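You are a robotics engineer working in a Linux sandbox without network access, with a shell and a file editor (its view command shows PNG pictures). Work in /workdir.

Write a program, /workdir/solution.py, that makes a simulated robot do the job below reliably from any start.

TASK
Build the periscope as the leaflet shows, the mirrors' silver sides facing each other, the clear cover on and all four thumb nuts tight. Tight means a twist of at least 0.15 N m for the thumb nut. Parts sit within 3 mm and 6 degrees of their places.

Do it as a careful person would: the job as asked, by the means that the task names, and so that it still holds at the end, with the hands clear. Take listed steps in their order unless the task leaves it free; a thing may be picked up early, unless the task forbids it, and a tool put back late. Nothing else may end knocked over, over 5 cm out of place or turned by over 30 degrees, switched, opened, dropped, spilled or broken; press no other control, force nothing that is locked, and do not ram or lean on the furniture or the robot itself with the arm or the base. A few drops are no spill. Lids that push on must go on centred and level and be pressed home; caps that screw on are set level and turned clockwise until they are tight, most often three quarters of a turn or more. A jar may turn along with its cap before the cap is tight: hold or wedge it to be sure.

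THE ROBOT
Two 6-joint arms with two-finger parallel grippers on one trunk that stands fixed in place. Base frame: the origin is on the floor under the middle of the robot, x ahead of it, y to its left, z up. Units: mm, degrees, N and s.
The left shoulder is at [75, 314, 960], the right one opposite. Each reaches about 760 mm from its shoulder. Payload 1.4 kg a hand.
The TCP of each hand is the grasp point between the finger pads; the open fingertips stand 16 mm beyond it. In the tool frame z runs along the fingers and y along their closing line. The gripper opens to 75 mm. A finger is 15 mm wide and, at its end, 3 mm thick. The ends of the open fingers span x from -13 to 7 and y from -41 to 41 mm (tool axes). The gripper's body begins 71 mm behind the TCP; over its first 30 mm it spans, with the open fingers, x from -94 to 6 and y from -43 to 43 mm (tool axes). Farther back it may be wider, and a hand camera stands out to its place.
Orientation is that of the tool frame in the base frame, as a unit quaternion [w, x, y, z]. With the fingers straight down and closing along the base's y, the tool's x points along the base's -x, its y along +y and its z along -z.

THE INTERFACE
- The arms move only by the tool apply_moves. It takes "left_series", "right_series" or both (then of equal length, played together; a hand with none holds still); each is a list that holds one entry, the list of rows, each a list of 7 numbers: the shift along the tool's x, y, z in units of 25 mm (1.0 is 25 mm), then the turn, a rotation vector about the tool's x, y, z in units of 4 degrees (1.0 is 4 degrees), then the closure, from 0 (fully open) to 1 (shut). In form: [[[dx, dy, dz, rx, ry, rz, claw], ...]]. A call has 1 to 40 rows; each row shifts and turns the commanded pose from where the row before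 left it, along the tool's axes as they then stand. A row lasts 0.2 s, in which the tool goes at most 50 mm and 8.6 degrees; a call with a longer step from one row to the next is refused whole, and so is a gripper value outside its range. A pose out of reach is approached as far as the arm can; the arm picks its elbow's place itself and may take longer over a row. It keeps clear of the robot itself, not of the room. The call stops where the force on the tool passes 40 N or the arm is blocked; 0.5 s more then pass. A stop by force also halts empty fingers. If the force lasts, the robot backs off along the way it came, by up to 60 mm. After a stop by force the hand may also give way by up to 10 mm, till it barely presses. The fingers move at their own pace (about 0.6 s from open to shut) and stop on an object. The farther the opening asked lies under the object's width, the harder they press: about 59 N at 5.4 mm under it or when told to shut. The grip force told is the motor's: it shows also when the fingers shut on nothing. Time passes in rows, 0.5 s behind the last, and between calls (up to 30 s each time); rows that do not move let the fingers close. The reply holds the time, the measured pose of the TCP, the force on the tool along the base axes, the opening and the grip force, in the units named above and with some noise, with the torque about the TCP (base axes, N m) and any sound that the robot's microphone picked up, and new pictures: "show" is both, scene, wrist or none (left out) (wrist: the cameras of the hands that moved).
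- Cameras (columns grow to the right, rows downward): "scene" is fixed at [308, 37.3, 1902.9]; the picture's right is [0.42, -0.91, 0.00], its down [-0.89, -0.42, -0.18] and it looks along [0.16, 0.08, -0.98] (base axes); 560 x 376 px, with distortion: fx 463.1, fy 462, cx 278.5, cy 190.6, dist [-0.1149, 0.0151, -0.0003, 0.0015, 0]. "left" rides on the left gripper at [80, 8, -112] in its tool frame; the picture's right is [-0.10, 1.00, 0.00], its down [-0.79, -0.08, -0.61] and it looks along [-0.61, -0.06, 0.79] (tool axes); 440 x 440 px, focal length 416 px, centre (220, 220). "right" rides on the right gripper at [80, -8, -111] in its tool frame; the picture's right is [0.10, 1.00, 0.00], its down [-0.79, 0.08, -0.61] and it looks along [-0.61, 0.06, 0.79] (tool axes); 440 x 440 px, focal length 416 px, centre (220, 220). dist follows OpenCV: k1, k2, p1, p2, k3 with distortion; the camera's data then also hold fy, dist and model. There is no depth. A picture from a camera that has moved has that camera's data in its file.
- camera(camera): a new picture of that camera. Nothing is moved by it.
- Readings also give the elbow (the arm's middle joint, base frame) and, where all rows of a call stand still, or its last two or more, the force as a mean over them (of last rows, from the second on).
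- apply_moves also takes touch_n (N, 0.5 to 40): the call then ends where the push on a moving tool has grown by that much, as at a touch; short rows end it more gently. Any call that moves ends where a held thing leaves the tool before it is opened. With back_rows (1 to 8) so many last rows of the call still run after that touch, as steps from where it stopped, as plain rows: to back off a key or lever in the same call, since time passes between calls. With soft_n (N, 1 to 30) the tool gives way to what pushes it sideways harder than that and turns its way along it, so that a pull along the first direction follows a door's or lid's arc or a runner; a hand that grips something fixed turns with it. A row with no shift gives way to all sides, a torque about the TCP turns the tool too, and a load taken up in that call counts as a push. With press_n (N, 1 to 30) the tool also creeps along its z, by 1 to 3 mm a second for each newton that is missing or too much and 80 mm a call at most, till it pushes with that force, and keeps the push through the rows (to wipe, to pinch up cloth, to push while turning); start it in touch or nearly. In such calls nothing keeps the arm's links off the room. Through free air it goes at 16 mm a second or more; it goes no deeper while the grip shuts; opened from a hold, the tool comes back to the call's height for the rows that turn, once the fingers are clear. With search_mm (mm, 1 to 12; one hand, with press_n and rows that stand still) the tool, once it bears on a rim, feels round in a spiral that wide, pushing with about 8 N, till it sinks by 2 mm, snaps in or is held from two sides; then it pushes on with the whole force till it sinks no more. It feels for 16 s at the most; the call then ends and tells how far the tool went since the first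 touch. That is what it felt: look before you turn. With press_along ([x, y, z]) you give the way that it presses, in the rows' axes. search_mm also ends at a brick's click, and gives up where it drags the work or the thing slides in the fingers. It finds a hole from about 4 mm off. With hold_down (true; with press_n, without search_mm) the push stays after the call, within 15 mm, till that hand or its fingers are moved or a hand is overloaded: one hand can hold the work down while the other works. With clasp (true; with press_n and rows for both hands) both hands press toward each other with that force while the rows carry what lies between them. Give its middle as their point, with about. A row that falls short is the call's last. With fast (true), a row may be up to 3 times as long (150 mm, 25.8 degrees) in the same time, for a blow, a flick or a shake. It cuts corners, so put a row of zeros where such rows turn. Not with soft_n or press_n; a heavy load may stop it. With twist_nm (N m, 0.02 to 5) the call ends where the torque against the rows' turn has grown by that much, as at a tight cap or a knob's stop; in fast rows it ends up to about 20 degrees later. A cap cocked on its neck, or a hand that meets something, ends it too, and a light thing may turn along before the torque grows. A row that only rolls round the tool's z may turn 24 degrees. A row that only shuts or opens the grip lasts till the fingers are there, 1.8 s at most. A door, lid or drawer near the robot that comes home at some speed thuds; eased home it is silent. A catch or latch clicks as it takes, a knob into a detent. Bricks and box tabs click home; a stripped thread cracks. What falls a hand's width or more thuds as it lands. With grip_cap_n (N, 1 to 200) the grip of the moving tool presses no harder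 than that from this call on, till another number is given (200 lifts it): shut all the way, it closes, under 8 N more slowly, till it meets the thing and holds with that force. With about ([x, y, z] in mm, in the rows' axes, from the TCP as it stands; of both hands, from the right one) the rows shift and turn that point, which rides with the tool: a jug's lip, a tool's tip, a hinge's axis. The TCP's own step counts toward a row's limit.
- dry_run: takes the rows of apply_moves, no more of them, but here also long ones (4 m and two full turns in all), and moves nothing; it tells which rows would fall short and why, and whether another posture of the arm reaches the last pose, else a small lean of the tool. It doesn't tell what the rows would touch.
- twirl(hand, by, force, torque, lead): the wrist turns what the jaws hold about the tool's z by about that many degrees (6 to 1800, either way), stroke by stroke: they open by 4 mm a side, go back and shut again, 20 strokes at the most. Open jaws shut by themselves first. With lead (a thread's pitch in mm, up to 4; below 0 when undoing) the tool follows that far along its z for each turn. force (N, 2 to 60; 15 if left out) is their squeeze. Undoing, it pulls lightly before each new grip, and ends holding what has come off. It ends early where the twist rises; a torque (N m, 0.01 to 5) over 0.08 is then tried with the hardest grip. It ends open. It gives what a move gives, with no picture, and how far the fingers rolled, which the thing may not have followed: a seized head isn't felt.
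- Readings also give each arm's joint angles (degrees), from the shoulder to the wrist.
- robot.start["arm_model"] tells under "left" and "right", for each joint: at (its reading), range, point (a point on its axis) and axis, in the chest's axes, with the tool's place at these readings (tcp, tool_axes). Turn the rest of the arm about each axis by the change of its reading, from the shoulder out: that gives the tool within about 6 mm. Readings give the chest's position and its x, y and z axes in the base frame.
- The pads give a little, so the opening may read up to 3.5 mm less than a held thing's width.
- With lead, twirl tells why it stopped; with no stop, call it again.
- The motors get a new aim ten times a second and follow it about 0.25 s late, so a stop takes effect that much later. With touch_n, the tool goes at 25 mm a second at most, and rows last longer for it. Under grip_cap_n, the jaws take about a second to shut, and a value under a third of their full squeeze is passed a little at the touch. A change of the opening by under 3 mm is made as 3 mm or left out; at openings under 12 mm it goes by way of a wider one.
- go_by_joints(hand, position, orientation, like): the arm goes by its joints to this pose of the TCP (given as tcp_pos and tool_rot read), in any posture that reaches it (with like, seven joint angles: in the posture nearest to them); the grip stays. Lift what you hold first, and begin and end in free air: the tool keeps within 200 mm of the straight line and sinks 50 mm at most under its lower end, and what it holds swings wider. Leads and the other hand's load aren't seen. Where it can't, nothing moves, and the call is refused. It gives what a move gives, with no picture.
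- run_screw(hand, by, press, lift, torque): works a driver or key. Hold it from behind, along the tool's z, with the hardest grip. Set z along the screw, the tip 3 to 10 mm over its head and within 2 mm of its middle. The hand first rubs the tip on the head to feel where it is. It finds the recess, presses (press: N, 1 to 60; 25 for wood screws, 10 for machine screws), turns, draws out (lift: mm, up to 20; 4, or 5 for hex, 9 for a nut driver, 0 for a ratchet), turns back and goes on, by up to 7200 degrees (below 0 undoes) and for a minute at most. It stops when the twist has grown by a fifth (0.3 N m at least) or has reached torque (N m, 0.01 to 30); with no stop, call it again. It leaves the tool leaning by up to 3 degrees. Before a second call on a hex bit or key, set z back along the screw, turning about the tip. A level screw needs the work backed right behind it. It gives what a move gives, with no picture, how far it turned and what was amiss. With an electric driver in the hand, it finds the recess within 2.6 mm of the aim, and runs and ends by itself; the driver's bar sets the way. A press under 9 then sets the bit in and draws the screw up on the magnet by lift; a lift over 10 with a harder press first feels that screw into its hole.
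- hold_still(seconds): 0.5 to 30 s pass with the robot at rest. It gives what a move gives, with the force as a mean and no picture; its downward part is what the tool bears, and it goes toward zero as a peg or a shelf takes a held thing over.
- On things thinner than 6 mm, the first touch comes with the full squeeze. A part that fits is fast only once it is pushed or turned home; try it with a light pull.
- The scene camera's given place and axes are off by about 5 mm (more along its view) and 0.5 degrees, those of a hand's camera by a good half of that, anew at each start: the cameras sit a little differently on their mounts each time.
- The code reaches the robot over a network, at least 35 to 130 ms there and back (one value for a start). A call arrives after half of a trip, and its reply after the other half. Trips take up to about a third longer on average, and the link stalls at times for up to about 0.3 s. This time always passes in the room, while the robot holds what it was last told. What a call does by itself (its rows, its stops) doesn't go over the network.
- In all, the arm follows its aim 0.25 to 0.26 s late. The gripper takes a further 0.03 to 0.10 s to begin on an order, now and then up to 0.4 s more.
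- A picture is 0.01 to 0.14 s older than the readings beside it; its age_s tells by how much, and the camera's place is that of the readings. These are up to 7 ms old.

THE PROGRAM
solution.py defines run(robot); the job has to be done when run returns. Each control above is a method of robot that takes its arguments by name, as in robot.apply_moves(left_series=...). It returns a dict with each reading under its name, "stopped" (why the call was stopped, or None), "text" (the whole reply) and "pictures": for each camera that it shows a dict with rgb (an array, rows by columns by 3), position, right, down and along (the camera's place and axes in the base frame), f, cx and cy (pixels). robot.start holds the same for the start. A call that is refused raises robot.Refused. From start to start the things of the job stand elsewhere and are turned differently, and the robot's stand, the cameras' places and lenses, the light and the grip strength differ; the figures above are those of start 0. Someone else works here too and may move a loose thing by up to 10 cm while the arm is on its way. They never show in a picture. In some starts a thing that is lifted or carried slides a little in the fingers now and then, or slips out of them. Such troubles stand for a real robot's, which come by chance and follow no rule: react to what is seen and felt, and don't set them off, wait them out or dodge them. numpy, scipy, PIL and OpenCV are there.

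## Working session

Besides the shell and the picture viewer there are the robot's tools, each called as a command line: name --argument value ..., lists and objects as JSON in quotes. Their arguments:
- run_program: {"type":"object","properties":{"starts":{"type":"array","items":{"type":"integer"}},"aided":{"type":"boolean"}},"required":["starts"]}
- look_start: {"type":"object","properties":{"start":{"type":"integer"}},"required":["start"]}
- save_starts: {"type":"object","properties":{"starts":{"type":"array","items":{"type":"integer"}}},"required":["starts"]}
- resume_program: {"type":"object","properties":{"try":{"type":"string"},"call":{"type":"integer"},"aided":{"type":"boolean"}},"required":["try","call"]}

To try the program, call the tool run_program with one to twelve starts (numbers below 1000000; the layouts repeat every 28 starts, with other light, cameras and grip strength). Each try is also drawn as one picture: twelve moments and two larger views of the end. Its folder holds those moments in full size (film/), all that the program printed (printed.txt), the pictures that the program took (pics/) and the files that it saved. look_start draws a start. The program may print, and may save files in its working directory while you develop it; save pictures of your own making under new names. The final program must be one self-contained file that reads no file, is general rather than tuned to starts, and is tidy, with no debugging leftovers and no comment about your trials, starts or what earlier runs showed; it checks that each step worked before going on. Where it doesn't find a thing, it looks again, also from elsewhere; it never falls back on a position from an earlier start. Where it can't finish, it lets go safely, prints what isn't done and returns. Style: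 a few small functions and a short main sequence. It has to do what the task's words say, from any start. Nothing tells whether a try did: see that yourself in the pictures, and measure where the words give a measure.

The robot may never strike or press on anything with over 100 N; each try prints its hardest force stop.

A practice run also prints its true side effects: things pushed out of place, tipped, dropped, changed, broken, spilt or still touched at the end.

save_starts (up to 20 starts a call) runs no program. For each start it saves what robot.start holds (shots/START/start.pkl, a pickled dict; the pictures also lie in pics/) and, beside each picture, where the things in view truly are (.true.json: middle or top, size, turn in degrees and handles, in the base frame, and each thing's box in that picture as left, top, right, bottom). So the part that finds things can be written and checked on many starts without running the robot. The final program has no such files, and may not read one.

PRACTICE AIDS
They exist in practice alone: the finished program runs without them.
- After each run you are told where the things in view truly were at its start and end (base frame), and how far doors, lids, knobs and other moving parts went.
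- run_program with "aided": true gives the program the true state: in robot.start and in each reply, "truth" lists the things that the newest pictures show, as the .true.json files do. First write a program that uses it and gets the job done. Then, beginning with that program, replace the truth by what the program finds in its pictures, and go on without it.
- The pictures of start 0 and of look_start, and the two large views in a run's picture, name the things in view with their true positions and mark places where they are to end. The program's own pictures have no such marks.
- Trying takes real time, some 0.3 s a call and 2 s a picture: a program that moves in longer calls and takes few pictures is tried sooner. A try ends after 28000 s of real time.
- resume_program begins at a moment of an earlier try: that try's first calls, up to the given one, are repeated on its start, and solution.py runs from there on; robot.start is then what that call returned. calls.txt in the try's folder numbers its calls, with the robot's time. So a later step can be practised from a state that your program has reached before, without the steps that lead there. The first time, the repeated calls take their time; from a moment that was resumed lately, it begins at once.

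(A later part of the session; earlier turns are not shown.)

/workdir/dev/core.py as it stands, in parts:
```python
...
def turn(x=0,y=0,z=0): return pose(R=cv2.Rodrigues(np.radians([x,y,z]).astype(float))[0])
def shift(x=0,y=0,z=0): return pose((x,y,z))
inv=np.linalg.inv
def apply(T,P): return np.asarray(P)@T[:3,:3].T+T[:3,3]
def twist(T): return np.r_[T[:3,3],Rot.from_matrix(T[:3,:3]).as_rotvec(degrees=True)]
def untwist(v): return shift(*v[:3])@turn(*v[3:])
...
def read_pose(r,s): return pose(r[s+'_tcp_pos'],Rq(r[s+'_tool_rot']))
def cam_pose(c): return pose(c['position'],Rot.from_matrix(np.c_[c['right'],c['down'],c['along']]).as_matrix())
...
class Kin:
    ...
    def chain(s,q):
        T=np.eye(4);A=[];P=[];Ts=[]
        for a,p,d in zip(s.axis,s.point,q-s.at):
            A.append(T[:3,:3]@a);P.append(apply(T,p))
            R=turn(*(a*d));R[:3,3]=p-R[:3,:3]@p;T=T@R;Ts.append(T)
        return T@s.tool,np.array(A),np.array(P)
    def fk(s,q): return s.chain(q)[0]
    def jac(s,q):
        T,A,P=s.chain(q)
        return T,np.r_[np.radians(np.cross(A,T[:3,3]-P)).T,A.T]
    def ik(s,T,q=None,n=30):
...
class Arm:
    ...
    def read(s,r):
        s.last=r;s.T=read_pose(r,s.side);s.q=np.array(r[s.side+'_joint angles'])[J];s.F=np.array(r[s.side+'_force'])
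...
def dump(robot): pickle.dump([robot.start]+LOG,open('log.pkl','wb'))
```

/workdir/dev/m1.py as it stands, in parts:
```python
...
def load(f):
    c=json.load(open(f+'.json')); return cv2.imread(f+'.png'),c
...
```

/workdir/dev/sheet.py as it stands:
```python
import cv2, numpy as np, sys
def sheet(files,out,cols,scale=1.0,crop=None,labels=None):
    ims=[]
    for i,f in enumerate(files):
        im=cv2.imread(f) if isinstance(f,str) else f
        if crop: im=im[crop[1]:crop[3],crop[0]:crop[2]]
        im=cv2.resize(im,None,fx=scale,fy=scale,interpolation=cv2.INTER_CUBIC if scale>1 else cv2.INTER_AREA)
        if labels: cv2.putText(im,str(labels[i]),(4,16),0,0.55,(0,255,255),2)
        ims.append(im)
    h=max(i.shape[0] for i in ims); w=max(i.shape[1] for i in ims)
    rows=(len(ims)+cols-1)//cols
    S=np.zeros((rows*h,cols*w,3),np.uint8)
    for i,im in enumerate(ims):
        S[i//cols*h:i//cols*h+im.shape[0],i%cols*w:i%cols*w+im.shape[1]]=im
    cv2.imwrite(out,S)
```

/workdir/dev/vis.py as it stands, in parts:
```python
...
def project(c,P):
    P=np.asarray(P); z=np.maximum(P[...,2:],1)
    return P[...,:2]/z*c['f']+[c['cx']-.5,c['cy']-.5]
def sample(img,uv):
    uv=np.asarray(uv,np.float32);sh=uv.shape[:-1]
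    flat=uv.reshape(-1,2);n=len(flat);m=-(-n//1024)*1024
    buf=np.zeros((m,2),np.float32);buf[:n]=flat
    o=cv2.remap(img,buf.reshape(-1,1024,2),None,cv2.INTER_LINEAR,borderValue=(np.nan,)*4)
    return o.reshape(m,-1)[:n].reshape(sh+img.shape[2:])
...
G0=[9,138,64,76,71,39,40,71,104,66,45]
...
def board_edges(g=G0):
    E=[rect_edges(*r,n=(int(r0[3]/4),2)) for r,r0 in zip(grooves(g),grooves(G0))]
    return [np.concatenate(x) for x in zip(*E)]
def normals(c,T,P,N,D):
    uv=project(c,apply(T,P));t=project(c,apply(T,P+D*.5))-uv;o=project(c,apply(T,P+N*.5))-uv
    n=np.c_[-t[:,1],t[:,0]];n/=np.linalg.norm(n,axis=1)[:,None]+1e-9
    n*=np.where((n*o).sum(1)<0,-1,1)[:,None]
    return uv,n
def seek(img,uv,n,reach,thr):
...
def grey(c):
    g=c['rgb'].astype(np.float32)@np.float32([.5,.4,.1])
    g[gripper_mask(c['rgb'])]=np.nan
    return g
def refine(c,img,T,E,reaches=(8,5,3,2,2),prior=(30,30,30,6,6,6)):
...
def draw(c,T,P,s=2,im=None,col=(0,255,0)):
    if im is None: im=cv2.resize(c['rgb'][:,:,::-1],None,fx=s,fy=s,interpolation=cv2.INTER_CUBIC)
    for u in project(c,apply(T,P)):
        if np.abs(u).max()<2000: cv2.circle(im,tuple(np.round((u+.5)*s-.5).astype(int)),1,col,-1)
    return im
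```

View /workdir/v/a.png

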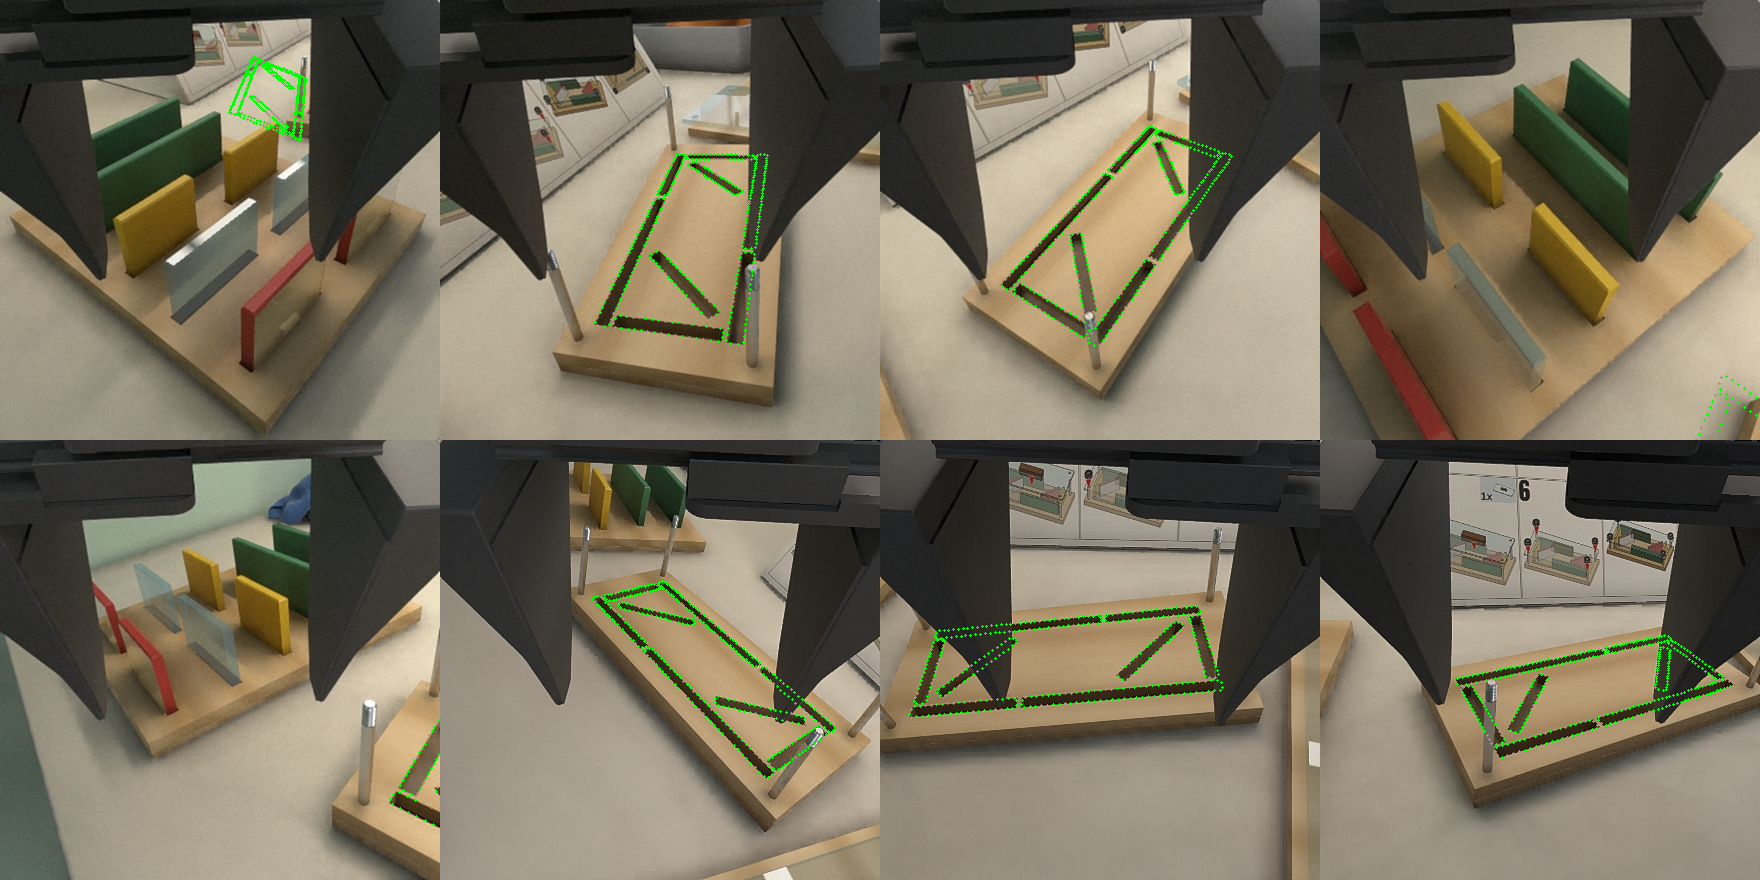

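```bash
cd /workdir; cat > dev/m3.py <<'E'
import sys;sys.path.insert(0,'dev')
from vis import *
from scipy.optimize import least_squares
F=pickle.load(open('dev/fits.pkl','rb'))
F=[f for f in F if f[3][1]>190]
g=np.array(G0,float);Ts=[f[3][0] for f in F];cs=[f[1]['pictures'][f[1]['side']] for f in F];imgs=[grey(c) for c in cs]
for it in range(3):
    E=board_edges(g);A=np.zeros((12,12));b=np.zeros(12);med=[]
    Es=[board_edges(g+d*.01)[0] for d in np.eye(11)]
    for k,c in enumerate(cs):
        T,n,m,(ok,tg,nn,H)=refine(c,imgs[k],Ts[k],E,(2,2));Ts[k]=T;med.append(m)
        res=lambda X,P:((project(c,apply(X,P[ok]))-tg)*nn).sum(1)
        r=res(T,E[0]);w=1/(1+(r/.5)**2)
        Jp=np.array([(res(T@untwist(d*.01),E[0])-r)/.01 for d in np.eye(6)]).T
        Jg=np.array([(res(T,P)-r)/.01 for P in Es]+[np.ones(len(r))]).T
        Jg=Jg-Jp@np.linalg.solve(Jp.T@(Jp*w[:,None]),Jp.T@(Jg*w[:,None]))
        A+=Jg.T@(Jg*w[:,None]);b+=Jg.T@(w*r)
    A[8,8]+=1e9
    d=-np.linalg.solve(A,b);g+=d[:11];print(g,d[11],np.mean(med))
pickle.dump([(f[0],f[1],f[2],T) for f,T in zip(F,Ts)],open('dev/fits2.pkl','wb'))
E
python3 dev/m3.py
cat > dev/m4.py <<'E'
import sys;sys.path.insert(0,'dev')
from vis import *
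from scipy.optimize import least_squares
F=pickle.load(open('dev/fits2.pkl','rb'))
for st in(12,7,23):
  S=pickle.load(open(f'runs/005_start{st}/log.pkl','rb'))[0]
  for sd in('left','right'):
    K=Kin(S,sd);D=[f for f in F if f[0]==st and f[1]['side']==sd]
    M=inv(read_pose(S,sd))@cam_pose(S['pictures'][sd])
    data=[]
    for _,r,B,T in D:
        c=r['pictures'][sd];q,_e=K.ik(cam_pose(c)@inv(M),np.array(r[sd+'_joint angles'])[J])
        Tt,A,P=K.chain(q)
        com=[(apply(Tt,[0,0,-110]),1.0),(P[3],1.0),((P[2]+P[3])/2,.8),(P[2],.8),((P[1]+P[2])/2,1.)]
        tau=np.array([sum(A[j]@np.cross(x-P[j],[0,0,-9.8e-3*m]) for x,m in com[:[5,5,3,1,1,1][j]]) for j in range(6)])
        qc,_e=K.ik(r['cmd'],q)
        data.append((q,tau,B,T,qc-q))
    def res(x,mode):
        out=[]
        for q,tau,B,T,dq in data:
            qq=q+x[:6]+(x[16:22]*tau if mode>0 else 0)+(x[22:28]*np.tanh(dq/.1) if mode>1 else 0)
            X=inv(K.fk(qq)@M@untwist(x[6:12]))@shift(*x[12:15])@B@turn(z=x[15])
            e=twist(inv(T)@X)
            out.append(e*[1,1,.7,3,3,6])
        return np.r_[np.ravel(out),x[:6]/3*.4,x[6:9]/3*.4,x[9:12]/.3*.4,x[12:16]/.3*.4,x[16:22]/2*.4,x[22:]/.3*.4]
    for mode in(0,1,2):
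        o=least_squares(res,np.zeros(28),args=(mode,),loss='soft_l1');x=o.x
        print(st,sd[0],len(D),'rms',np.sqrt((o.fun[:6*len(D)].reshape(-1,6)**2).mean(0))/[1,1,.7,3,3,6],'off',x[:6],'mnt',x[6:12],*(['sag',x[16:22]] if mode else []),*(['bl',x[22:]] if mode>1 else []))
E
python3 dev/m4.py
```

```text
[  8.98 138.16  64.26  76.14  71.24  38.97  39.55  70.55 104.    66.    45.  ] -0.2090450370202922 0.2461358834677881
[  8.97 138.19  64.3   76.18  71.26  38.97  39.5   70.5  104.    65.99  45.  ] -0.2033170134397565 0.23234728628472134
[  8.97 138.19  64.31  76.19  71.27  38.97  39.5   70.5  104.    65.99  45.  ] -0.20321429811255382 0.23053428055836986
12 l 17 rms [0.75 0.71 1.08 0.17 0.12 0.13] off [-0.14  0.01  1.   -2.76 -0.58  2.62] mnt [-2.27 -0.34 -3.83 -0.31  0.11  0.11]
12 l 17 rms [0.84 0.93 0.91 0.14 0.18 0.13] off [ 0.3  -2.54  0.09 -3.24 -0.47  2.95] mnt [-2.4  -1.97 -3.58  0.22  0.04  0.05] sag [-0.    0.1   0.44  0.28  1.16 -0.52]
12 l 17 rms [0.73 0.93 0.89 0.13 0.18 0.13] off [ 0.29 -2.52  0.11 -3.13 -0.49  2.9 ] mnt [-2.35 -2.16 -3.15  0.15  0.04  0.05] sag [-0.    0.1   0.42  0.26  1.   -0.41] bl [ 0.01 -0.02 -0.06 -0.04 -0.07  0.01]
12 r 16 rms [0.89 0.54 0.79 0.11 0.15 0.12] off [ 0.68  0.35  0.7  -2.14  1.73  1.12] mnt [ 3.11  2.91 -5.06 -0.15 -0.02 -0.08]
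12 r 16 rms [0.87 0.53 0.8  0.1  0.14 0.13] off [ 0.76 -0.29 -0.45 -2.14  1.73  1.1 ] mnt [ 2.99  2.01 -4.58  0.14 -0.   -0.07] sag [ 0.    0.02  0.23  0.1   0.82 -1.08]
12 r 16 rms [0.9  0.36 0.79 0.14 0.14 0.1 ] off [ 0.87 -0.68  0.29 -2.14  1.76  1.45] mnt [ 3.06  1.37 -3.79  0.04  0.   -0.06] sag [ 0.    0.03  0.16  0.27  0.53 -1.19] bl [-0.02 -0.03 -0.04  0.05 -0.13 -0.27]
7 l 17 rms [0.74 0.78 0.83 0.11 0.11 0.1 ] off [ 0.05  1.29 -0.83  1.65  1.37 -0.37] mnt [ 0.38  0.2  -2.7   0.06  0.07  0.05]
7 l 17 rms [0.76 0.74 0.7  0.08 0.13 0.1 ] off [-0.    1.84 -1.3   1.91  1.31 -0.41] mnt [ 0.24 -0.52 -2.18  0.18  0.1   0.08] sag [ 0.   -0.04  0.01  0.37  0.36  0.21]
7 l 17 rms [0.69 0.66 0.54 0.09 0.13 0.09] off [ 0.03  1.59 -0.67  1.94  1.33 -0.38] mnt [ 0.4  -0.63 -1.93  0.26  0.1   0.07] sag [ 0.   -0.02 -0.1   0.48  0.54  0.12] bl [-0.07 -0.07 -0.05 -0.03  0.01 -0.  ]
7 r 14 rms [0.64 0.74 1.16 0.27 0.2  0.19] off [-0.26  0.69  0.11  0.12 -0.26  0.35] mnt [-1.72  1.46 -3.17 -0.11 -0.04  0.02]
7 r 14 rms [0.57 0.66 1.11 0.24 0.2  0.21] off [-0.27  0.26 -1.09  0.27 -0.28  0.36] mnt [-1.54  0.07 -2.27  0.24 -0.03  0.02] sag [ 0.    0.01  0.2   0.32  0.97 -0.48]
7 r 14 rms [0.56 0.59 0.95 0.25 0.19 0.2 ] off [-0.26  0.17 -0.89  0.23 -0.25  0.4 ] mnt [-1.67  0.18 -2.42  0.28 -0.    0.05] sag [ 0.    0.02  0.17  0.32  1.03 -0.39] bl [-0.05 -0.06  0.01  0.04  0.01 -0.01]
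23 l 17 rms [0.75 0.56 0.7  0.17 0.12 0.09] off [ 0.8  -0.67  1.68 -4.54  1.33 -1.41] mnt [-2.42  0.87 -4.02 -0.5  -0.16 -0.04]
23 l 17 rms [0.73 0.79 0.62 0.15 0.16 0.08] off [ 1.15 -3.03  0.8  -4.78  1.43 -1.12] mnt [-2.55 -0.91 -3.24  0.04 -0.25 -0.1 ] sag [ 0.    0.1   0.37  0.44  1.23 -0.52]
23 l 17 rms [0.66 0.81 0.58 0.14 0.17 0.08] off [ 1.17 -3.32  1.2  -4.76  1.43 -1.16] mnt [-2.5  -1.19 -2.7   0.01 -0.25 -0.11] sag [-0.    0.11  0.33  0.48  1.18 -0.57] bl [-0.03 -0.    0.03  0.04 -0.08  0.04]
23 r 16 rms [1.3  0.83 1.25 0.17 0.15 0.13] off [-1.3   2.05 -1.38  2.92 -1.56 -3.18] mnt [ 3.05  4.52 -3.27 -0.36 -0.03 -0.14]
23 r 16 rms [1.19 0.73 1.12 0.18 0.15 0.12] off [-1.35  2.34  1.36  3.38 -1.64 -3.09] mnt [ 3.41  3.11 -2.18 -0.14 -0.07 -0.18] sag [-0.   -0.02 -0.58  0.68  0.68 -1.35]
23 r 16 rms [1.1  0.72 1.04 0.16 0.13 0.12] off [-1.3   1.76  3.67  3.38 -1.58 -2.99] mnt [ 3.13  3.27 -2.31 -0.18 -0.03 -0.14] sag [-0.    0.03 -0.98  0.67  0.56 -1.45] bl [-0.02 -0.06  0.05  0.1   0.01 -0.08]
```

```bash
cd /workdir
python3 -c "
import sys,glob; sys.path.insert(0,'dev')
from sheet import *
from vis import *
L=pickle.load(open('runs/005_start12/log.pkl','rb'))
ims=[]
for r in L[1:]:
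    if r['pictures'] and r['cmd'][2,3]==980 and r[r['side']+'_opening']//1 not in(19,20):
        im=r['pictures'][r['side']]['rgb'][::-1,::-1,::-1]
        ims.append(np.uint8(255*(im/255.)**.6))
sheet(ims,'v/a.png',4,1.05)
"
```

```text
(no output)
```

View /workdir/v/a.png

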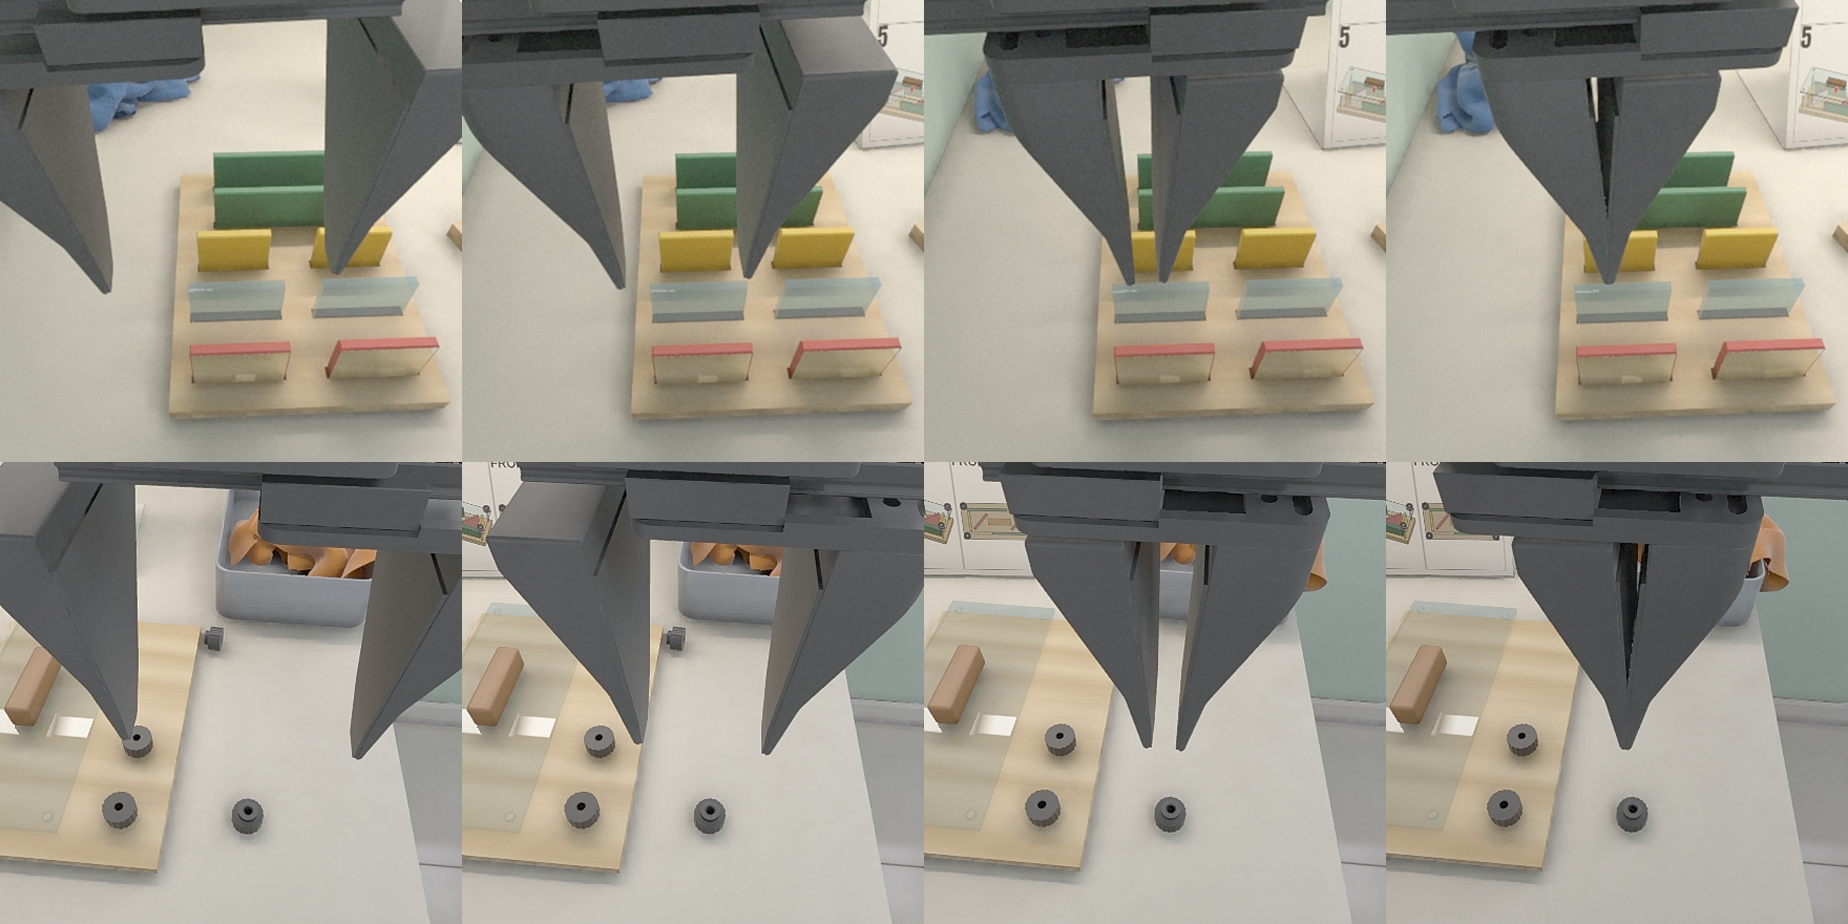

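```bash
cd /workdir; cat > dev/m5.py <<'E'
import sys;sys.path.insert(0,'dev')
from vis import *
from sheet import sheet
from scipy.optimize import least_squares
sets=[]
for n in range(28):
    S=pickle.load(open(f'shots/{n}/start.pkl','rb'))
    for sd in('left','right'):
        views=[(S['pictures'][sd],75.)]
        if n in(12,7,23):
            L=pickle.load(open(f'runs/005_start{n}/log.pkl','rb'))
            views+=[(r['pictures'][sd],r[sd+'_opening']) for r in L[1:] if r['side']==sd and r['pictures'] and r['cmd'][2,3]==980 and r[sd+'_opening']>5]
        sets.append((n,sd,views,inv(read_pose(S,sd))@cam_pose(S['pictures'][sd])))
NOM={sd:untwist(np.mean([twist(s[3]) for s in sets if s[1]==sd],0)) for sd in('left','right')}
print({k:twist(v) for k,v in NOM.items()})
# rough triangulation from picture, left camera of start 12
def ray(sd,u,v):
    u,v=439-u/1.05,439-v/1.05;M=NOM[sd];return M[:3,3],M[:3,:3]@[(u-219.5)/415.7,(v-219.5)/415.7,1]
def onplane(sd,u,v,y):
    o,d=ray(sd,u,v);return o+d*(y-o[1])/d[1]
for u,v in[(106,292),(112,268),(100,170),(88,88)]: print('in',onplane('left',u,v,37.5))
for u,v in[(340,273),(326,250),(325,160),(325,60)]: print('in',onplane('left',u,v,-37.5))
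def stereo(a,b,dy):
    o,d=ray('left',*a);o2,d2=ray('left',*b);o2=o2+[0,dy,0]
    t=np.linalg.lstsq(np.c_[d,-d2],o2-o,rcond=None)[0];return o+d*t[0]
print(stereo((103,292),(1128-924,285),33.5),stereo((66,243),(1107-924,237),33.5),stereo((340,273),(1166-924,282),-33.5),stereo((372,218),(1184-924,232),-33.5))
pickle.dump((sets,NOM),open('dev/fsets.pkl','wb'))
ims=[]
for k in(24,25):
    c=sets[k][2][1][0];im=c['rgb'][::-1,::-1,::-1]
    ims.append(np.uint8(255*(im/255.)**.6)[150:300,50:380])
sheet(ims,'v/a.png',1,4)
E
python3 dev/m5.py
```

```text
{'left': array([  80.2 ,    7.89, -112.42,  -28.45,  -31.4 ,   91.79]), 'right': array([  80.11,   -7.78, -110.91,  -30.58,  -27.77,   81.1 ])}
in [13.76 37.5  -1.77]
in [ 2.54 37.5   2.78]
in [-17.47  37.5  -20.25]
in [-30.84  37.5  -39.4 ]
in [  3.86 -37.5   15.27]
in [-11.26 -37.5   22.89]
in [-32.51 -37.5   -3.44]
in [-52.73 -37.5  -30.58]
[ 3.89 42.85 14.51] [  1.99  47.65 -11.11] [  4.89 -36.89  13.54] [  2.98 -41.63 -12.97]
```

View /workdir/v/a.png

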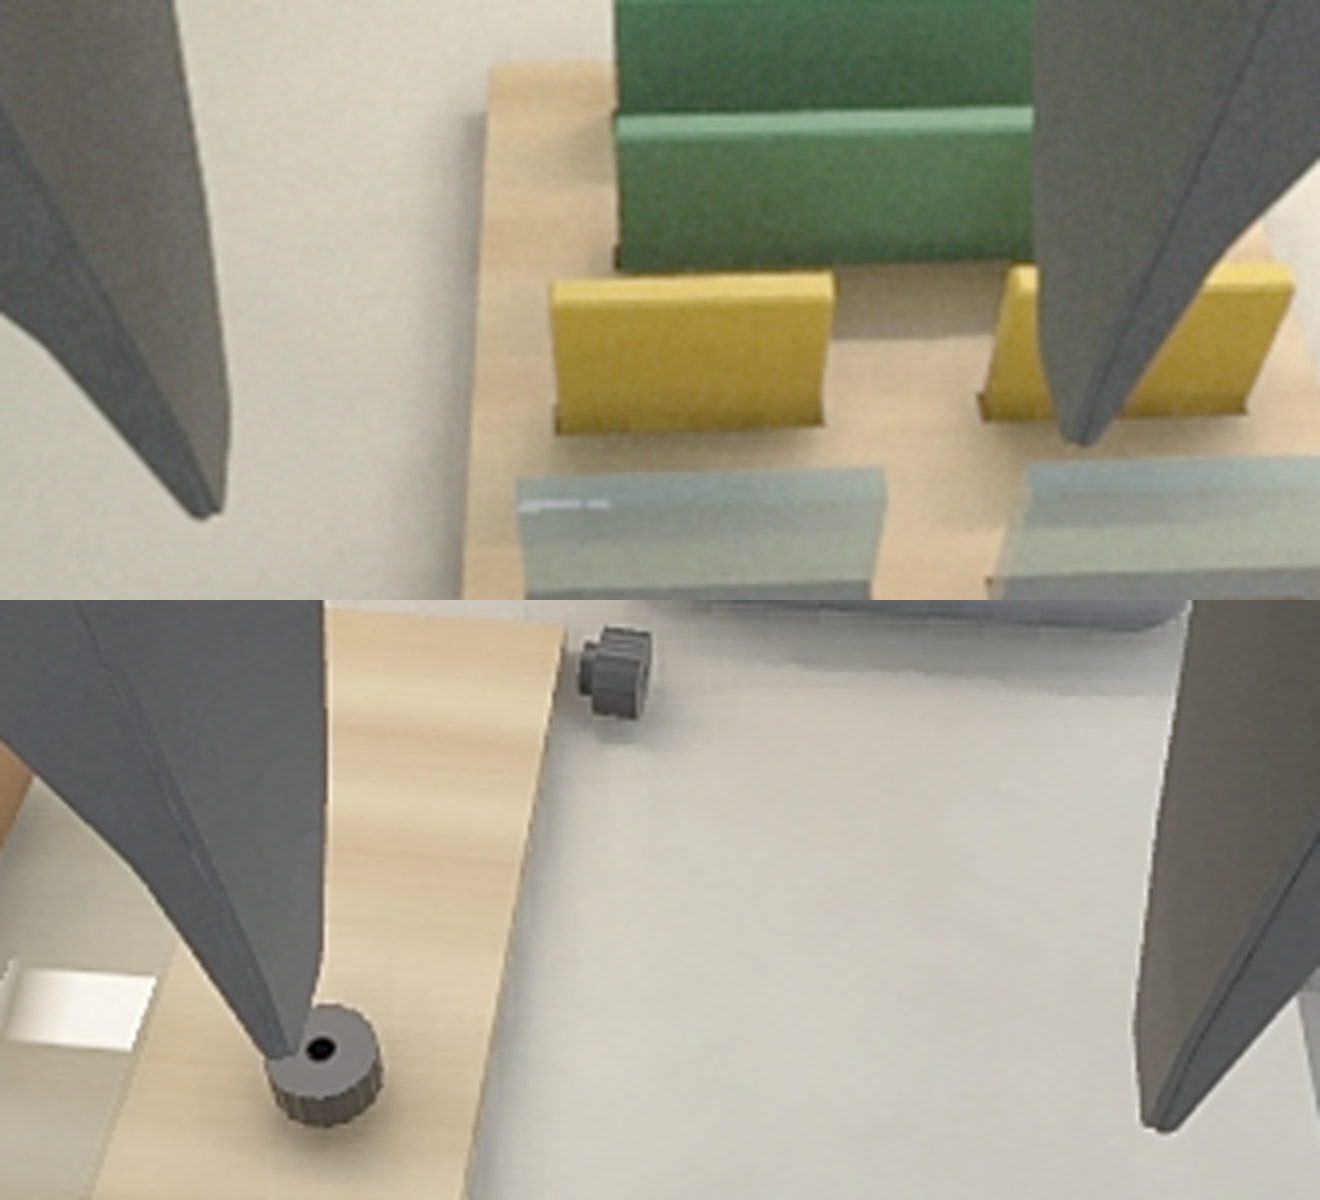

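```bash
cd /workdir; cat > dev/m6.py <<'E'
import sys;sys.path.insert(0,'dev')
from vis import *
from sheet import sheet
sets,NOM=pickle.load(open('dev/fsets.pkl','rb'))
g=np.array([[5,2.5,15],[3,7.,-11],[2,21,-40],[5,0,15.5],[-6,0,15],[-24,1,-10],[-40,2,-34]],float)
SEG=[(0,1,12,1),(1,2,12,1),(3,4,5,-1),(4,5,12,-1),(5,6,10,-1),(0,3,2,0)]
def edges(g,o,sd):
    P=[];N=[];D=[]
    for s in(1,-1):
        V=(g+[0,o/2,0])*[1,s,1]
        for a,b,n,k in SEG:
            for u in np.linspace(.1,.9,n) if k else(.4,.6):
                P.append(V[a]+(V[b]-V[a])*u);D.append((V[b]-V[a])/np.linalg.norm(V[b]-V[a]));N.append([0,k*s,0] if k else [0.5,0,1])
    return np.array(P),np.array(N,float),np.array(D)
def lg(c): return 60*np.log(np.minimum(c['rgb'].astype(np.float32).max(2),200)+25)
Ms=[];imgs=[]
for n,sd,views,_ in sets:
    views[:]=[v for v in views if v[1]>30]
    imgs.append([lg(v[0]) for v in views])
    c=views[0][0];P,N,D=edges(g,75,sd);T=inv(NOM[sd]);uv,nn=normals(c,T,P,N,D)
    d=np.stack(np.meshgrid(*[np.arange(-8,8.1,1.)]*3),-1).reshape(-1,3)
    U=project(c,apply(T,P[None]+d[:,None]))
    sc=np.clip(np.nan_to_num(sample(imgs[-1][0],U+nn*3)-sample(imgs[-1][0],U-nn*3)),0,25).mean(1)
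    Ms.append(T@shift(*d[sc.argmax()]))
g0=g.copy()
for it,reach in enumerate((8,6,4,3,2,2,2,2)):
    A=np.eye(21)/6**2;b=A@(g-g0).ravel();med=[]
    for k,(n,sd,views,_) in enumerate(sets):
        obs=[]
        for (c,o),im in zip(views,imgs[k]):
            P,N,D=edges(g,o,sd);uv,nn=normals(c,Ms[k],P,N,D);off,ok=seek(im,uv,nn,reach,6)
            obs.append((c,o,ok,(uv+nn*off[:,None])[ok],nn[ok]))
        def res(M,Ps): return np.concatenate([((project(c,apply(M,P[ok]))-tg)*nn).sum(1) for (c,o,ok,tg,nn),P in zip(obs,Ps)])
        Ps=[edges(g,o[1],sd)[0] for o in obs]
        for j in range(3):
            r=res(Ms[k],Ps);w=1/(1+(r/(reach/3))**2)/.7**2
            Jp=np.array([(res(untwist(d*.01)@Ms[k],Ps)-r)/.01 for d in np.eye(6)]).T
            W=np.diag(1/np.array([2.5,2.5,2.5,.25,.25,.25])**2);e=twist(Ms[k]@NOM[sd])
            H=Jp.T@(Jp*w[:,None])+W;gp=Jp.T@(w*r)+W@e
            Ms[k]=untwist(-np.linalg.solve(H,gp))@Ms[k]
        Jg=np.array([(res(Ms[k],[edges(g+d.reshape(7,3)*.01,o[1],sd)[0] for o in obs])-res(Ms[k],Ps))/.01 for d in np.eye(21)]).T
        C=Jg.T@(Jp*w[:,None]);A+=Jg.T@(Jg*w[:,None])-C@np.linalg.solve(H,C.T);b+=Jg.T@(w*r)-C@np.linalg.solve(H,gp);med.append(np.median(abs(r)))
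    g-=np.linalg.solve(A,b).reshape(7,3)
    print(it,np.mean(med),np.max(med))
print(g.round(2).tolist())
for sd in('left','right'):
    e=np.array([twist(inv(NOM[sd])@inv(M)) for M,s in zip(Ms,sets) if s[1]==sd]);print(sd,e.mean(0),e.std(0))
for M,s in zip(Ms,sets):
    if s[0] in(12,7,23): print(s[0],s[1],twist(inv(s[3])@inv(M)))
ims=[draw(sets[k][2][-1][0],Ms[k],edges(g,sets[k][2][-1][1],sets[k][1])[0],2)[::-1,::-1][100:620] for k in(24,25,4,5)]
sheet(ims,'v/a.png',2,.8)
E
python3 dev/m6.py
```

```text
0 1.0207618852932447 1.4211824833268225
1 0.41003879116144054 0.7052753775307123
2 0.3196199939886686 0.44328877782880277
3 0.18524910576103676 0.25976620730174377
4 0.11151573230646829 0.19087297860284258
5 0.0843721518240422 0.13554212811864874
6 0.08025505407703168 0.1178326541721319
7 0.07959607318022885 0.13278284789833084
[[5.79, 2.01, 18.99], [5.91, 7.48, -12.03], [6.14, 19.45, -41.11], [10.34, 0.17, 15.44], [-5.25, 0.12, 15.38], [-17.92, 0.11, 1.12], [-45.13, 1.92, -29.38]]
left [ 0.03 -0.42  0.78 -0.02  0.01 -0.01] [1.77 2.02 2.73 0.12 0.1  0.12]
right [ 0.34  0.58 -0.8   0.02 -0.    0.  ] [1.54 1.45 2.14 0.17 0.07 0.15]
7 left [ 0.1  -2.13 -2.14  0.04  0.04  0.13]
7 right [-0.24  0.08 -1.06  0.3  -0.13  0.13]
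12 left [-3.66 -1.72 -1.16  0.19  0.2  -0.1 ]
12 right [ 4.27  0.66 -1.42 -0.07 -0.04  0.09]
23 left [-1.79 -0.38 -0.19 -0.13 -0.18  0.16]
23 right [ 3.5   1.51 -1.26 -0.37 -0.07  0.15]
```

View /workdir/v/a.png

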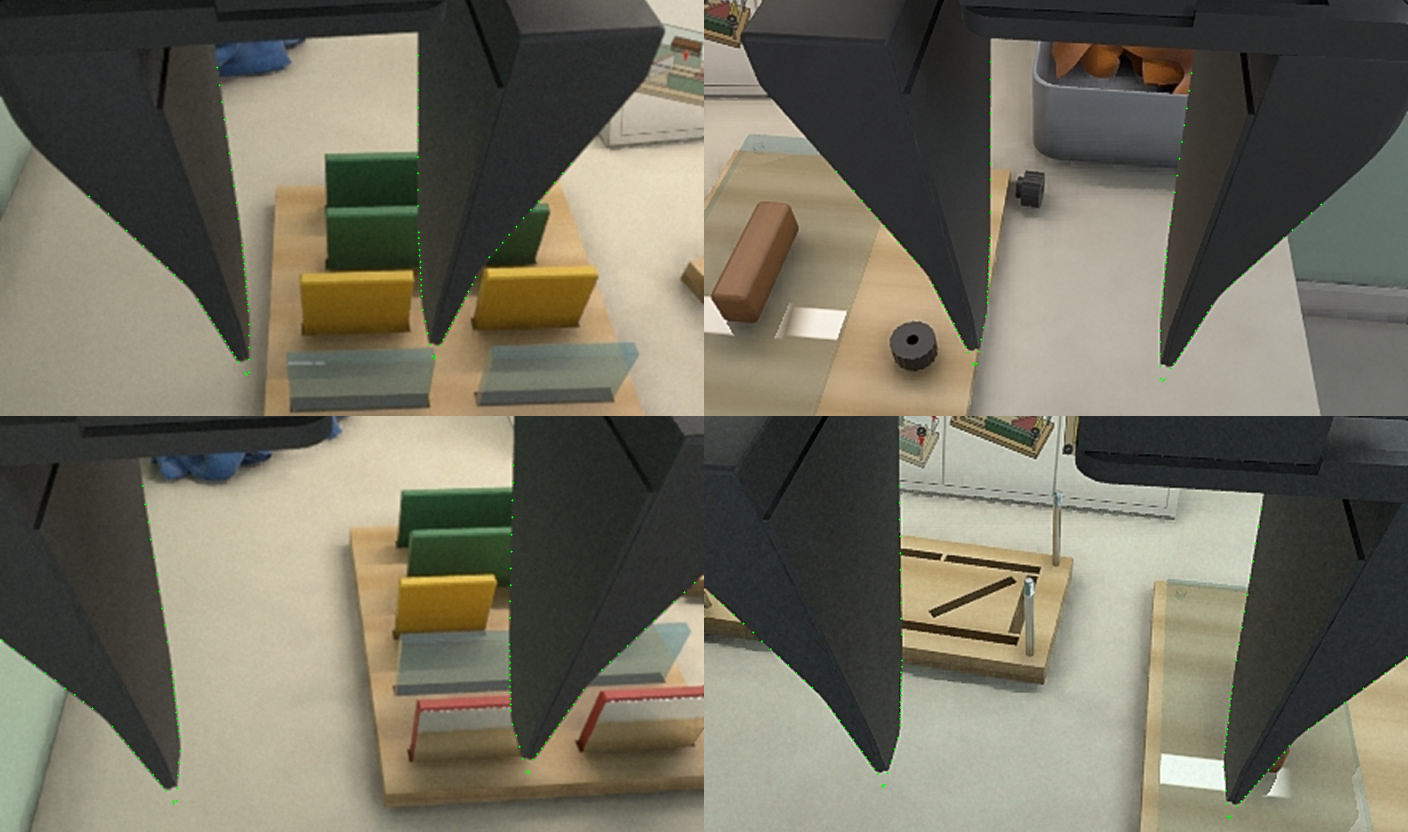

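```bash
cd /workdir; cat >> dev/vis.py <<'E'
FO=np.array([[5.8,2.7,15.0],[5.91,7.48,-12.03],[6.14,19.45,-41.11]]);FO[0]=np.array([5.79,2.01,18.99])+(FO[1]-[5.79,2.01,18.99])*(4.5/31.02)
FI=np.array([[4,.15,15.42],[-5.25,.12,15.38],[-17.92,.11,1.12],[-45.13,1.92,-29.38]])
NOM={'left':untwist([80.2,7.89,-112.42,-28.45,-31.4,91.79]),'right':untwist([80.11,-7.78,-110.91,-30.58,-27.77,81.1])}
def finger_edges(o):
    P=[];N=[];D=[]
    for s in(1,-1):
        for V,k in((FO,1),(FI,-1)):
            V=(V+[0,o/2,0])*[1,s,1]
            for a,b in zip(V,V[1:]):
                for u in np.linspace(.1,.9,int(np.linalg.norm(b-a)/2)):
                    P.append(a+(b-a)*u);D.append((b-a)/np.linalg.norm(b-a));N.append([0,k*s,0])
    return np.array(P),np.array(N,float),np.array(D)
def find_mount(c,o,sd):
    im=60*np.log(np.minimum(c['rgb'].astype(np.float32).max(2),200)+25)
    P,N,D=finger_edges(o);T=inv(NOM[sd]);uv,nn=normals(c,T,P,N,D)
    d=np.stack(np.meshgrid(*[np.arange(-8,8.1,1.)]*3),-1).reshape(-1,3)
    U=project(c,apply(T,P[None]+d[:,None]))
    sc=np.clip(np.nan_to_num(sample(im,U+nn*3)-sample(im,U-nn*3)),0,25).mean(1)
    M=T@shift(*d[sc.argmax()])
    for reach in(5,3,2):
        uv,nn=normals(c,M,P,N,D);off,ok=seek(im,uv,nn,reach,6);tg=(uv+nn*off[:,None])[ok]
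        res=lambda M:((project(c,apply(M,P[ok]))-tg)*nn[ok]).sum(1)
        for j in range(3):
            r=res(M);w=1/(1+(r/(reach/4))**2)/.5**2
            Jp=np.array([(res(untwist(d*.01)@M)-r)/.01 for d in np.eye(6)]).T
            W=np.diag(1/np.array([2.5,2.5,2.5,.25,.25,.25])**2)
            M=untwist(-np.linalg.solve(Jp.T@(Jp*w[:,None])+W,Jp.T@(w*r)+W@twist(M@NOM[sd])))@M
    return inv(M)
E
cat > dev/m4.py <<'E'
import sys;sys.path.insert(0,'dev')
from vis import *
from scipy.optimize import least_squares
F=pickle.load(open('dev/fits2.pkl','rb'))
G=[]
for st in(12,7,23):
  S=pickle.load(open(f'runs/005_start{st}/log.pkl','rb'))[0]
  for sd in('left','right'):
    K=Kin(S,sd);D=[f for f in F if f[0]==st and f[1]['side']==sd]
    M0=inv(read_pose(S,sd))@cam_pose(S['pictures'][sd]);M=find_mount(S['pictures'][sd],75,sd)
    data=[]
    for _,r,B,T in D:
        c=r['pictures'][sd];qj=np.array(r[sd+'_joint angles'])[J];q,_e=K.ik(read_pose(r,sd),qj);q=(q+qj)/2
        Tt,A,P=K.chain(q)
        com=[(apply(Tt,[-20,0,-110]),1.0),(P[3],.5),((P[2]+P[3])/2,.8),(P[2],.8),((P[1]+P[2])/2,1.)]
        tau=np.array([sum(A[j]@np.cross(x-P[j],[0,0,-9.8e-3*m]) for x,m in com[:[5,5,3,1,1,1][j]]) for j in range(6)])
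        qc,_e=K.ik(r['cmd'],q)
        data.append((q,tau,B,T,qc-q,K.jac(q)))
    G.append((st,sd,K,M,data))
def res(x,mode,split=False):
    out=[];pr=[]
    for i,(st,sd,K,M,data) in enumerate(G):
        y=x[25+i*12:][:12];b=x[97+i//2*3:][:3]
        for q,tau,B,T,dq,(F0,Jm) in data:
            qq=q+y[:6]+(x[1:7]*tau if mode&1 else 0)+(x[7:13]*np.tanh(dq/.1) if mode&2 else 0)+(x[13:19]*np.tanh(tau/.05) if mode&4 else 0)
            X=inv(K.fk(qq)@M@untwist(y[6:]))@shift(b[0],b[1],x[0])@B@turn(z=b[2])
            out.append(twist(inv(T)@X)*[1,1,1,4,4,6])
        pr+=[y[:6]/3*.4,y[6:9]/.4*.4,y[9:]/.2*.4,b/.3*.4]
    if split: return np.array(out)/[1,1,1,4,4,6]
    return np.r_[np.ravel(out),np.concatenate(pr),x[1:7]*.2,x[7:25]]
for mode in(0,1,3,7):
    x=np.zeros(106)
    for it in range(3):
        r=res(x,mode);Jm=np.array([(res(x+d*.01,mode)-r)/.01 for d in np.eye(106)]).T;w=1/(1+(r/1.5)**2)
        x-=np.linalg.solve(Jm.T@(Jm*w[:,None])+1e-6*np.eye(106),Jm.T@(w*r))
    print(mode,'rms',np.sqrt((res(x,mode,True)**2).mean(0)),'z',x[0].round(2),'sag',x[1:7],'bl',x[7:13],'play',x[13:19]);print(x[25:97].reshape(6,12)) if mode in(0,7) else 0
E
time python3 dev/m4.py
```

```text
0 rms [1.08 1.06 1.22 0.2  0.15 0.13] z -1.25 sag [0. 0. 0. 0. 0. 0.] bl [0. 0. 0. 0. 0. 0.] play [0. 0. 0. 0. 0. 0.]
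[[ 0.14 -0.97  2.41 -3.28 -0.45  2.96  0.13 -0.58 -1.15 -0.33  0.13 -0.04]
 [ 0.56  0.11  0.93 -2.22  1.72  1.45  0.25  0.51 -1.57 -0.13 -0.08 -0.25]
 [-0.08  1.5  -1.13  1.73  1.35 -0.54  0.08  1.   -0.01 -0.04 -0.01 -0.05]
 [-0.23  0.56  0.22  0.16 -0.22  0.18 -0.19  0.57 -1.37 -0.29 -0.08  0.07]
 [ 1.57 -2.27  3.93 -5.13  1.32 -1.12  0.43 -0.44 -1.87 -0.3   0.07 -0.28]
 [-1.46  2.17 -1.98  3.42 -1.53 -3.46  0.06  1.15  0.09 -0.02 -0.05 -0.12]]
1 rms [1.07 0.96 1.2  0.16 0.16 0.13] z 0.12 sag [ 0.    0.05  0.33  0.41  1.27 -0.88] bl [0. 0. 0. 0. 0. 0.] play [0. 0. 0. 0. 0. 0.]
3 rms [1.02 0.96 1.18 0.17 0.16 0.13] z -0.03 sag [ 0.    0.06  0.28  0.37  1.05 -0.86] bl [-0.03 -0.02 -0.01  0.   -0.05 -0.02] play [0. 0. 0. 0. 0. 0.]
7 rms [0.99 0.96 1.17 0.17 0.16 0.13] z 0.01 sag [ 0.    0.06  0.33 -0.04  0.89  0.2 ] bl [-0.03 -0.02 -0.01  0.   -0.05 -0.02] play [ 0.   -0.07 -0.07  0.07  0.04 -0.07]
[[ 0.3  -1.86  1.1  -3.16 -0.41  3.12  0.13 -1.27 -1.13 -0.05  0.13 -0.05]
 [ 0.69 -0.89 -0.3  -2.08  1.79  1.55  0.28 -0.14 -1.16  0.11 -0.04 -0.2 ]
 [-0.01  0.68 -2.64  1.91  1.35 -0.47  0.1   0.52  0.29  0.27 -0.03 -0.08]
 [-0.2  -0.32 -1.31  0.42 -0.2   0.21 -0.2  -0.27 -0.72 -0.05 -0.03  0.13]
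 [ 1.56 -3.06  2.45 -4.97  1.37 -1.08  0.29 -0.82 -1.56 -0.03  0.02 -0.24]
 [-1.46  1.46 -3.69  3.67 -1.54 -3.4   0.08  0.7   0.39  0.22  0.01 -0.1 ]]
real	0m20.424s
user	0m21.692s
sys	0m0.128s
```

```bash
cd /workdir; cat > dev/m4b.py <<'E'
exec(open('dev/m4.py').read().split('def res')[0])
for name in('base','slope','quad','link','slope+link'):
  R=[];X=[]
  for st,sd,K,M,data in G:
    qm=np.mean([d[0] for d in data],0);qs=np.array([40,40,40,40,40,60.])
    def res(x,split=False):
        out=[]
        for q,tau,B,T,dq,(F0,Jm) in data:
            u=(q-qm)/qs
            qq=q+x[:6]+np.array([0,.05,.3,.4,1,0])*tau+(x[16:22]*u if name in('slope','quad','slope+link') else 0)+(x[22:28]*u*u if name=='quad' else 0)
            Ft,A,P=K.chain(qq)
            if 'link' in name: Ft=shift(*((P[2]-P[1])/264*x[28]+(P[3]-P[2])/252*x[29]+A[1]*x[30]))@Ft
            out.append(twist(inv(T)@inv(Ft@M@untwist(x[6:12]))@shift(*x[12:15])@B@turn(z=x[15]))*[1,1,1,4,4,6])
        if split: return np.array(out)/[1,1,1,4,4,6]
        return np.r_[np.ravel(out),x[:6]/3*.4,x[6:9],x[9:12]*2,x[12:16]*.3,x[16:28]*.5,x[28:]*.1]
    x=least_squares(res,np.zeros(31),loss='soft_l1').x;R.append(res(x,True));X.append(np.r_[x[16:22],x[28:]])
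  print(name,np.sqrt((np.concatenate(R)**2).mean(0)))
  if name=='slope+link': print(np.array(X));print(R[1])
E
python3 dev/m4b.py
```

```text
base [0.78 0.71 0.91 0.14 0.13 0.13]
slope [0.74 0.63 0.85 0.14 0.14 0.12]
quad [0.68 0.58 0.79 0.13 0.12 0.11]
link [0.76 0.59 0.9  0.14 0.13 0.13]
slope+link [0.73 0.57 0.84 0.13 0.12 0.12]
[[ 0.09  0.02  0.37  0.41 -0.09 -0.01 -0.53 -4.06 -3.5 ]
 [ 0.45  0.45  0.66  0.36 -0.13  0.03 -1.4  -2.86  3.39]
 [-0.2  -0.11  0.06 -0.19  0.19 -0.05  0.2   1.38 -3.96]
 [ 0.41  0.03  0.53  0.27  0.11  0.03  0.92 -4.11  3.15]
 [ 0.33  0.2   0.27  0.08 -0.2   0.05 -2.37 -4.16 -0.07]
 [ 0.19  0.04  0.32  0.15  0.18  0.05  0.87  0.82  1.05]]
[[-0.04  0.16  2.11 -0.01 -0.1  -0.05]
 [ 0.31 -0.05  1.35 -0.01  0.03 -0.  ]
 [-0.21  0.25  0.17  0.12 -0.19 -0.  ]
 [-0.61  0.09 -0.39  0.06 -0.23  0.13]
 [-1.63 -0.58  0.44  0.03 -0.06  0.17]
 [ 0.29  0.17  0.28 -0.07 -0.03  0.05]
 [ 0.56 -0.2   0.52 -0.04  0.02 -0.11]
 [ 0.16 -0.26 -0.43 -0.08  0.05 -0.1 ]
 [-0.74 -0.17 -0.26  0.    0.09  0.16]
 [ 1.26  0.05  0.05 -0.03 -0.04 -0.15]
 [-0.01 -0.46 -1.35 -0.03 -0.01  0.01]
 [ 0.31 -0.06 -0.3   0.01 -0.09 -0.1 ]
 [ 0.29 -0.1  -0.89  0.02 -0.04 -0.04]
 [-0.65  0.01 -0.05  0.06 -0.   -0.03]
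 [-0.19  0.28 -0.49  0.16 -0.07 -0.03]
 [ 0.44  0.82  0.21  0.19 -0.22  0.2 ]]
```

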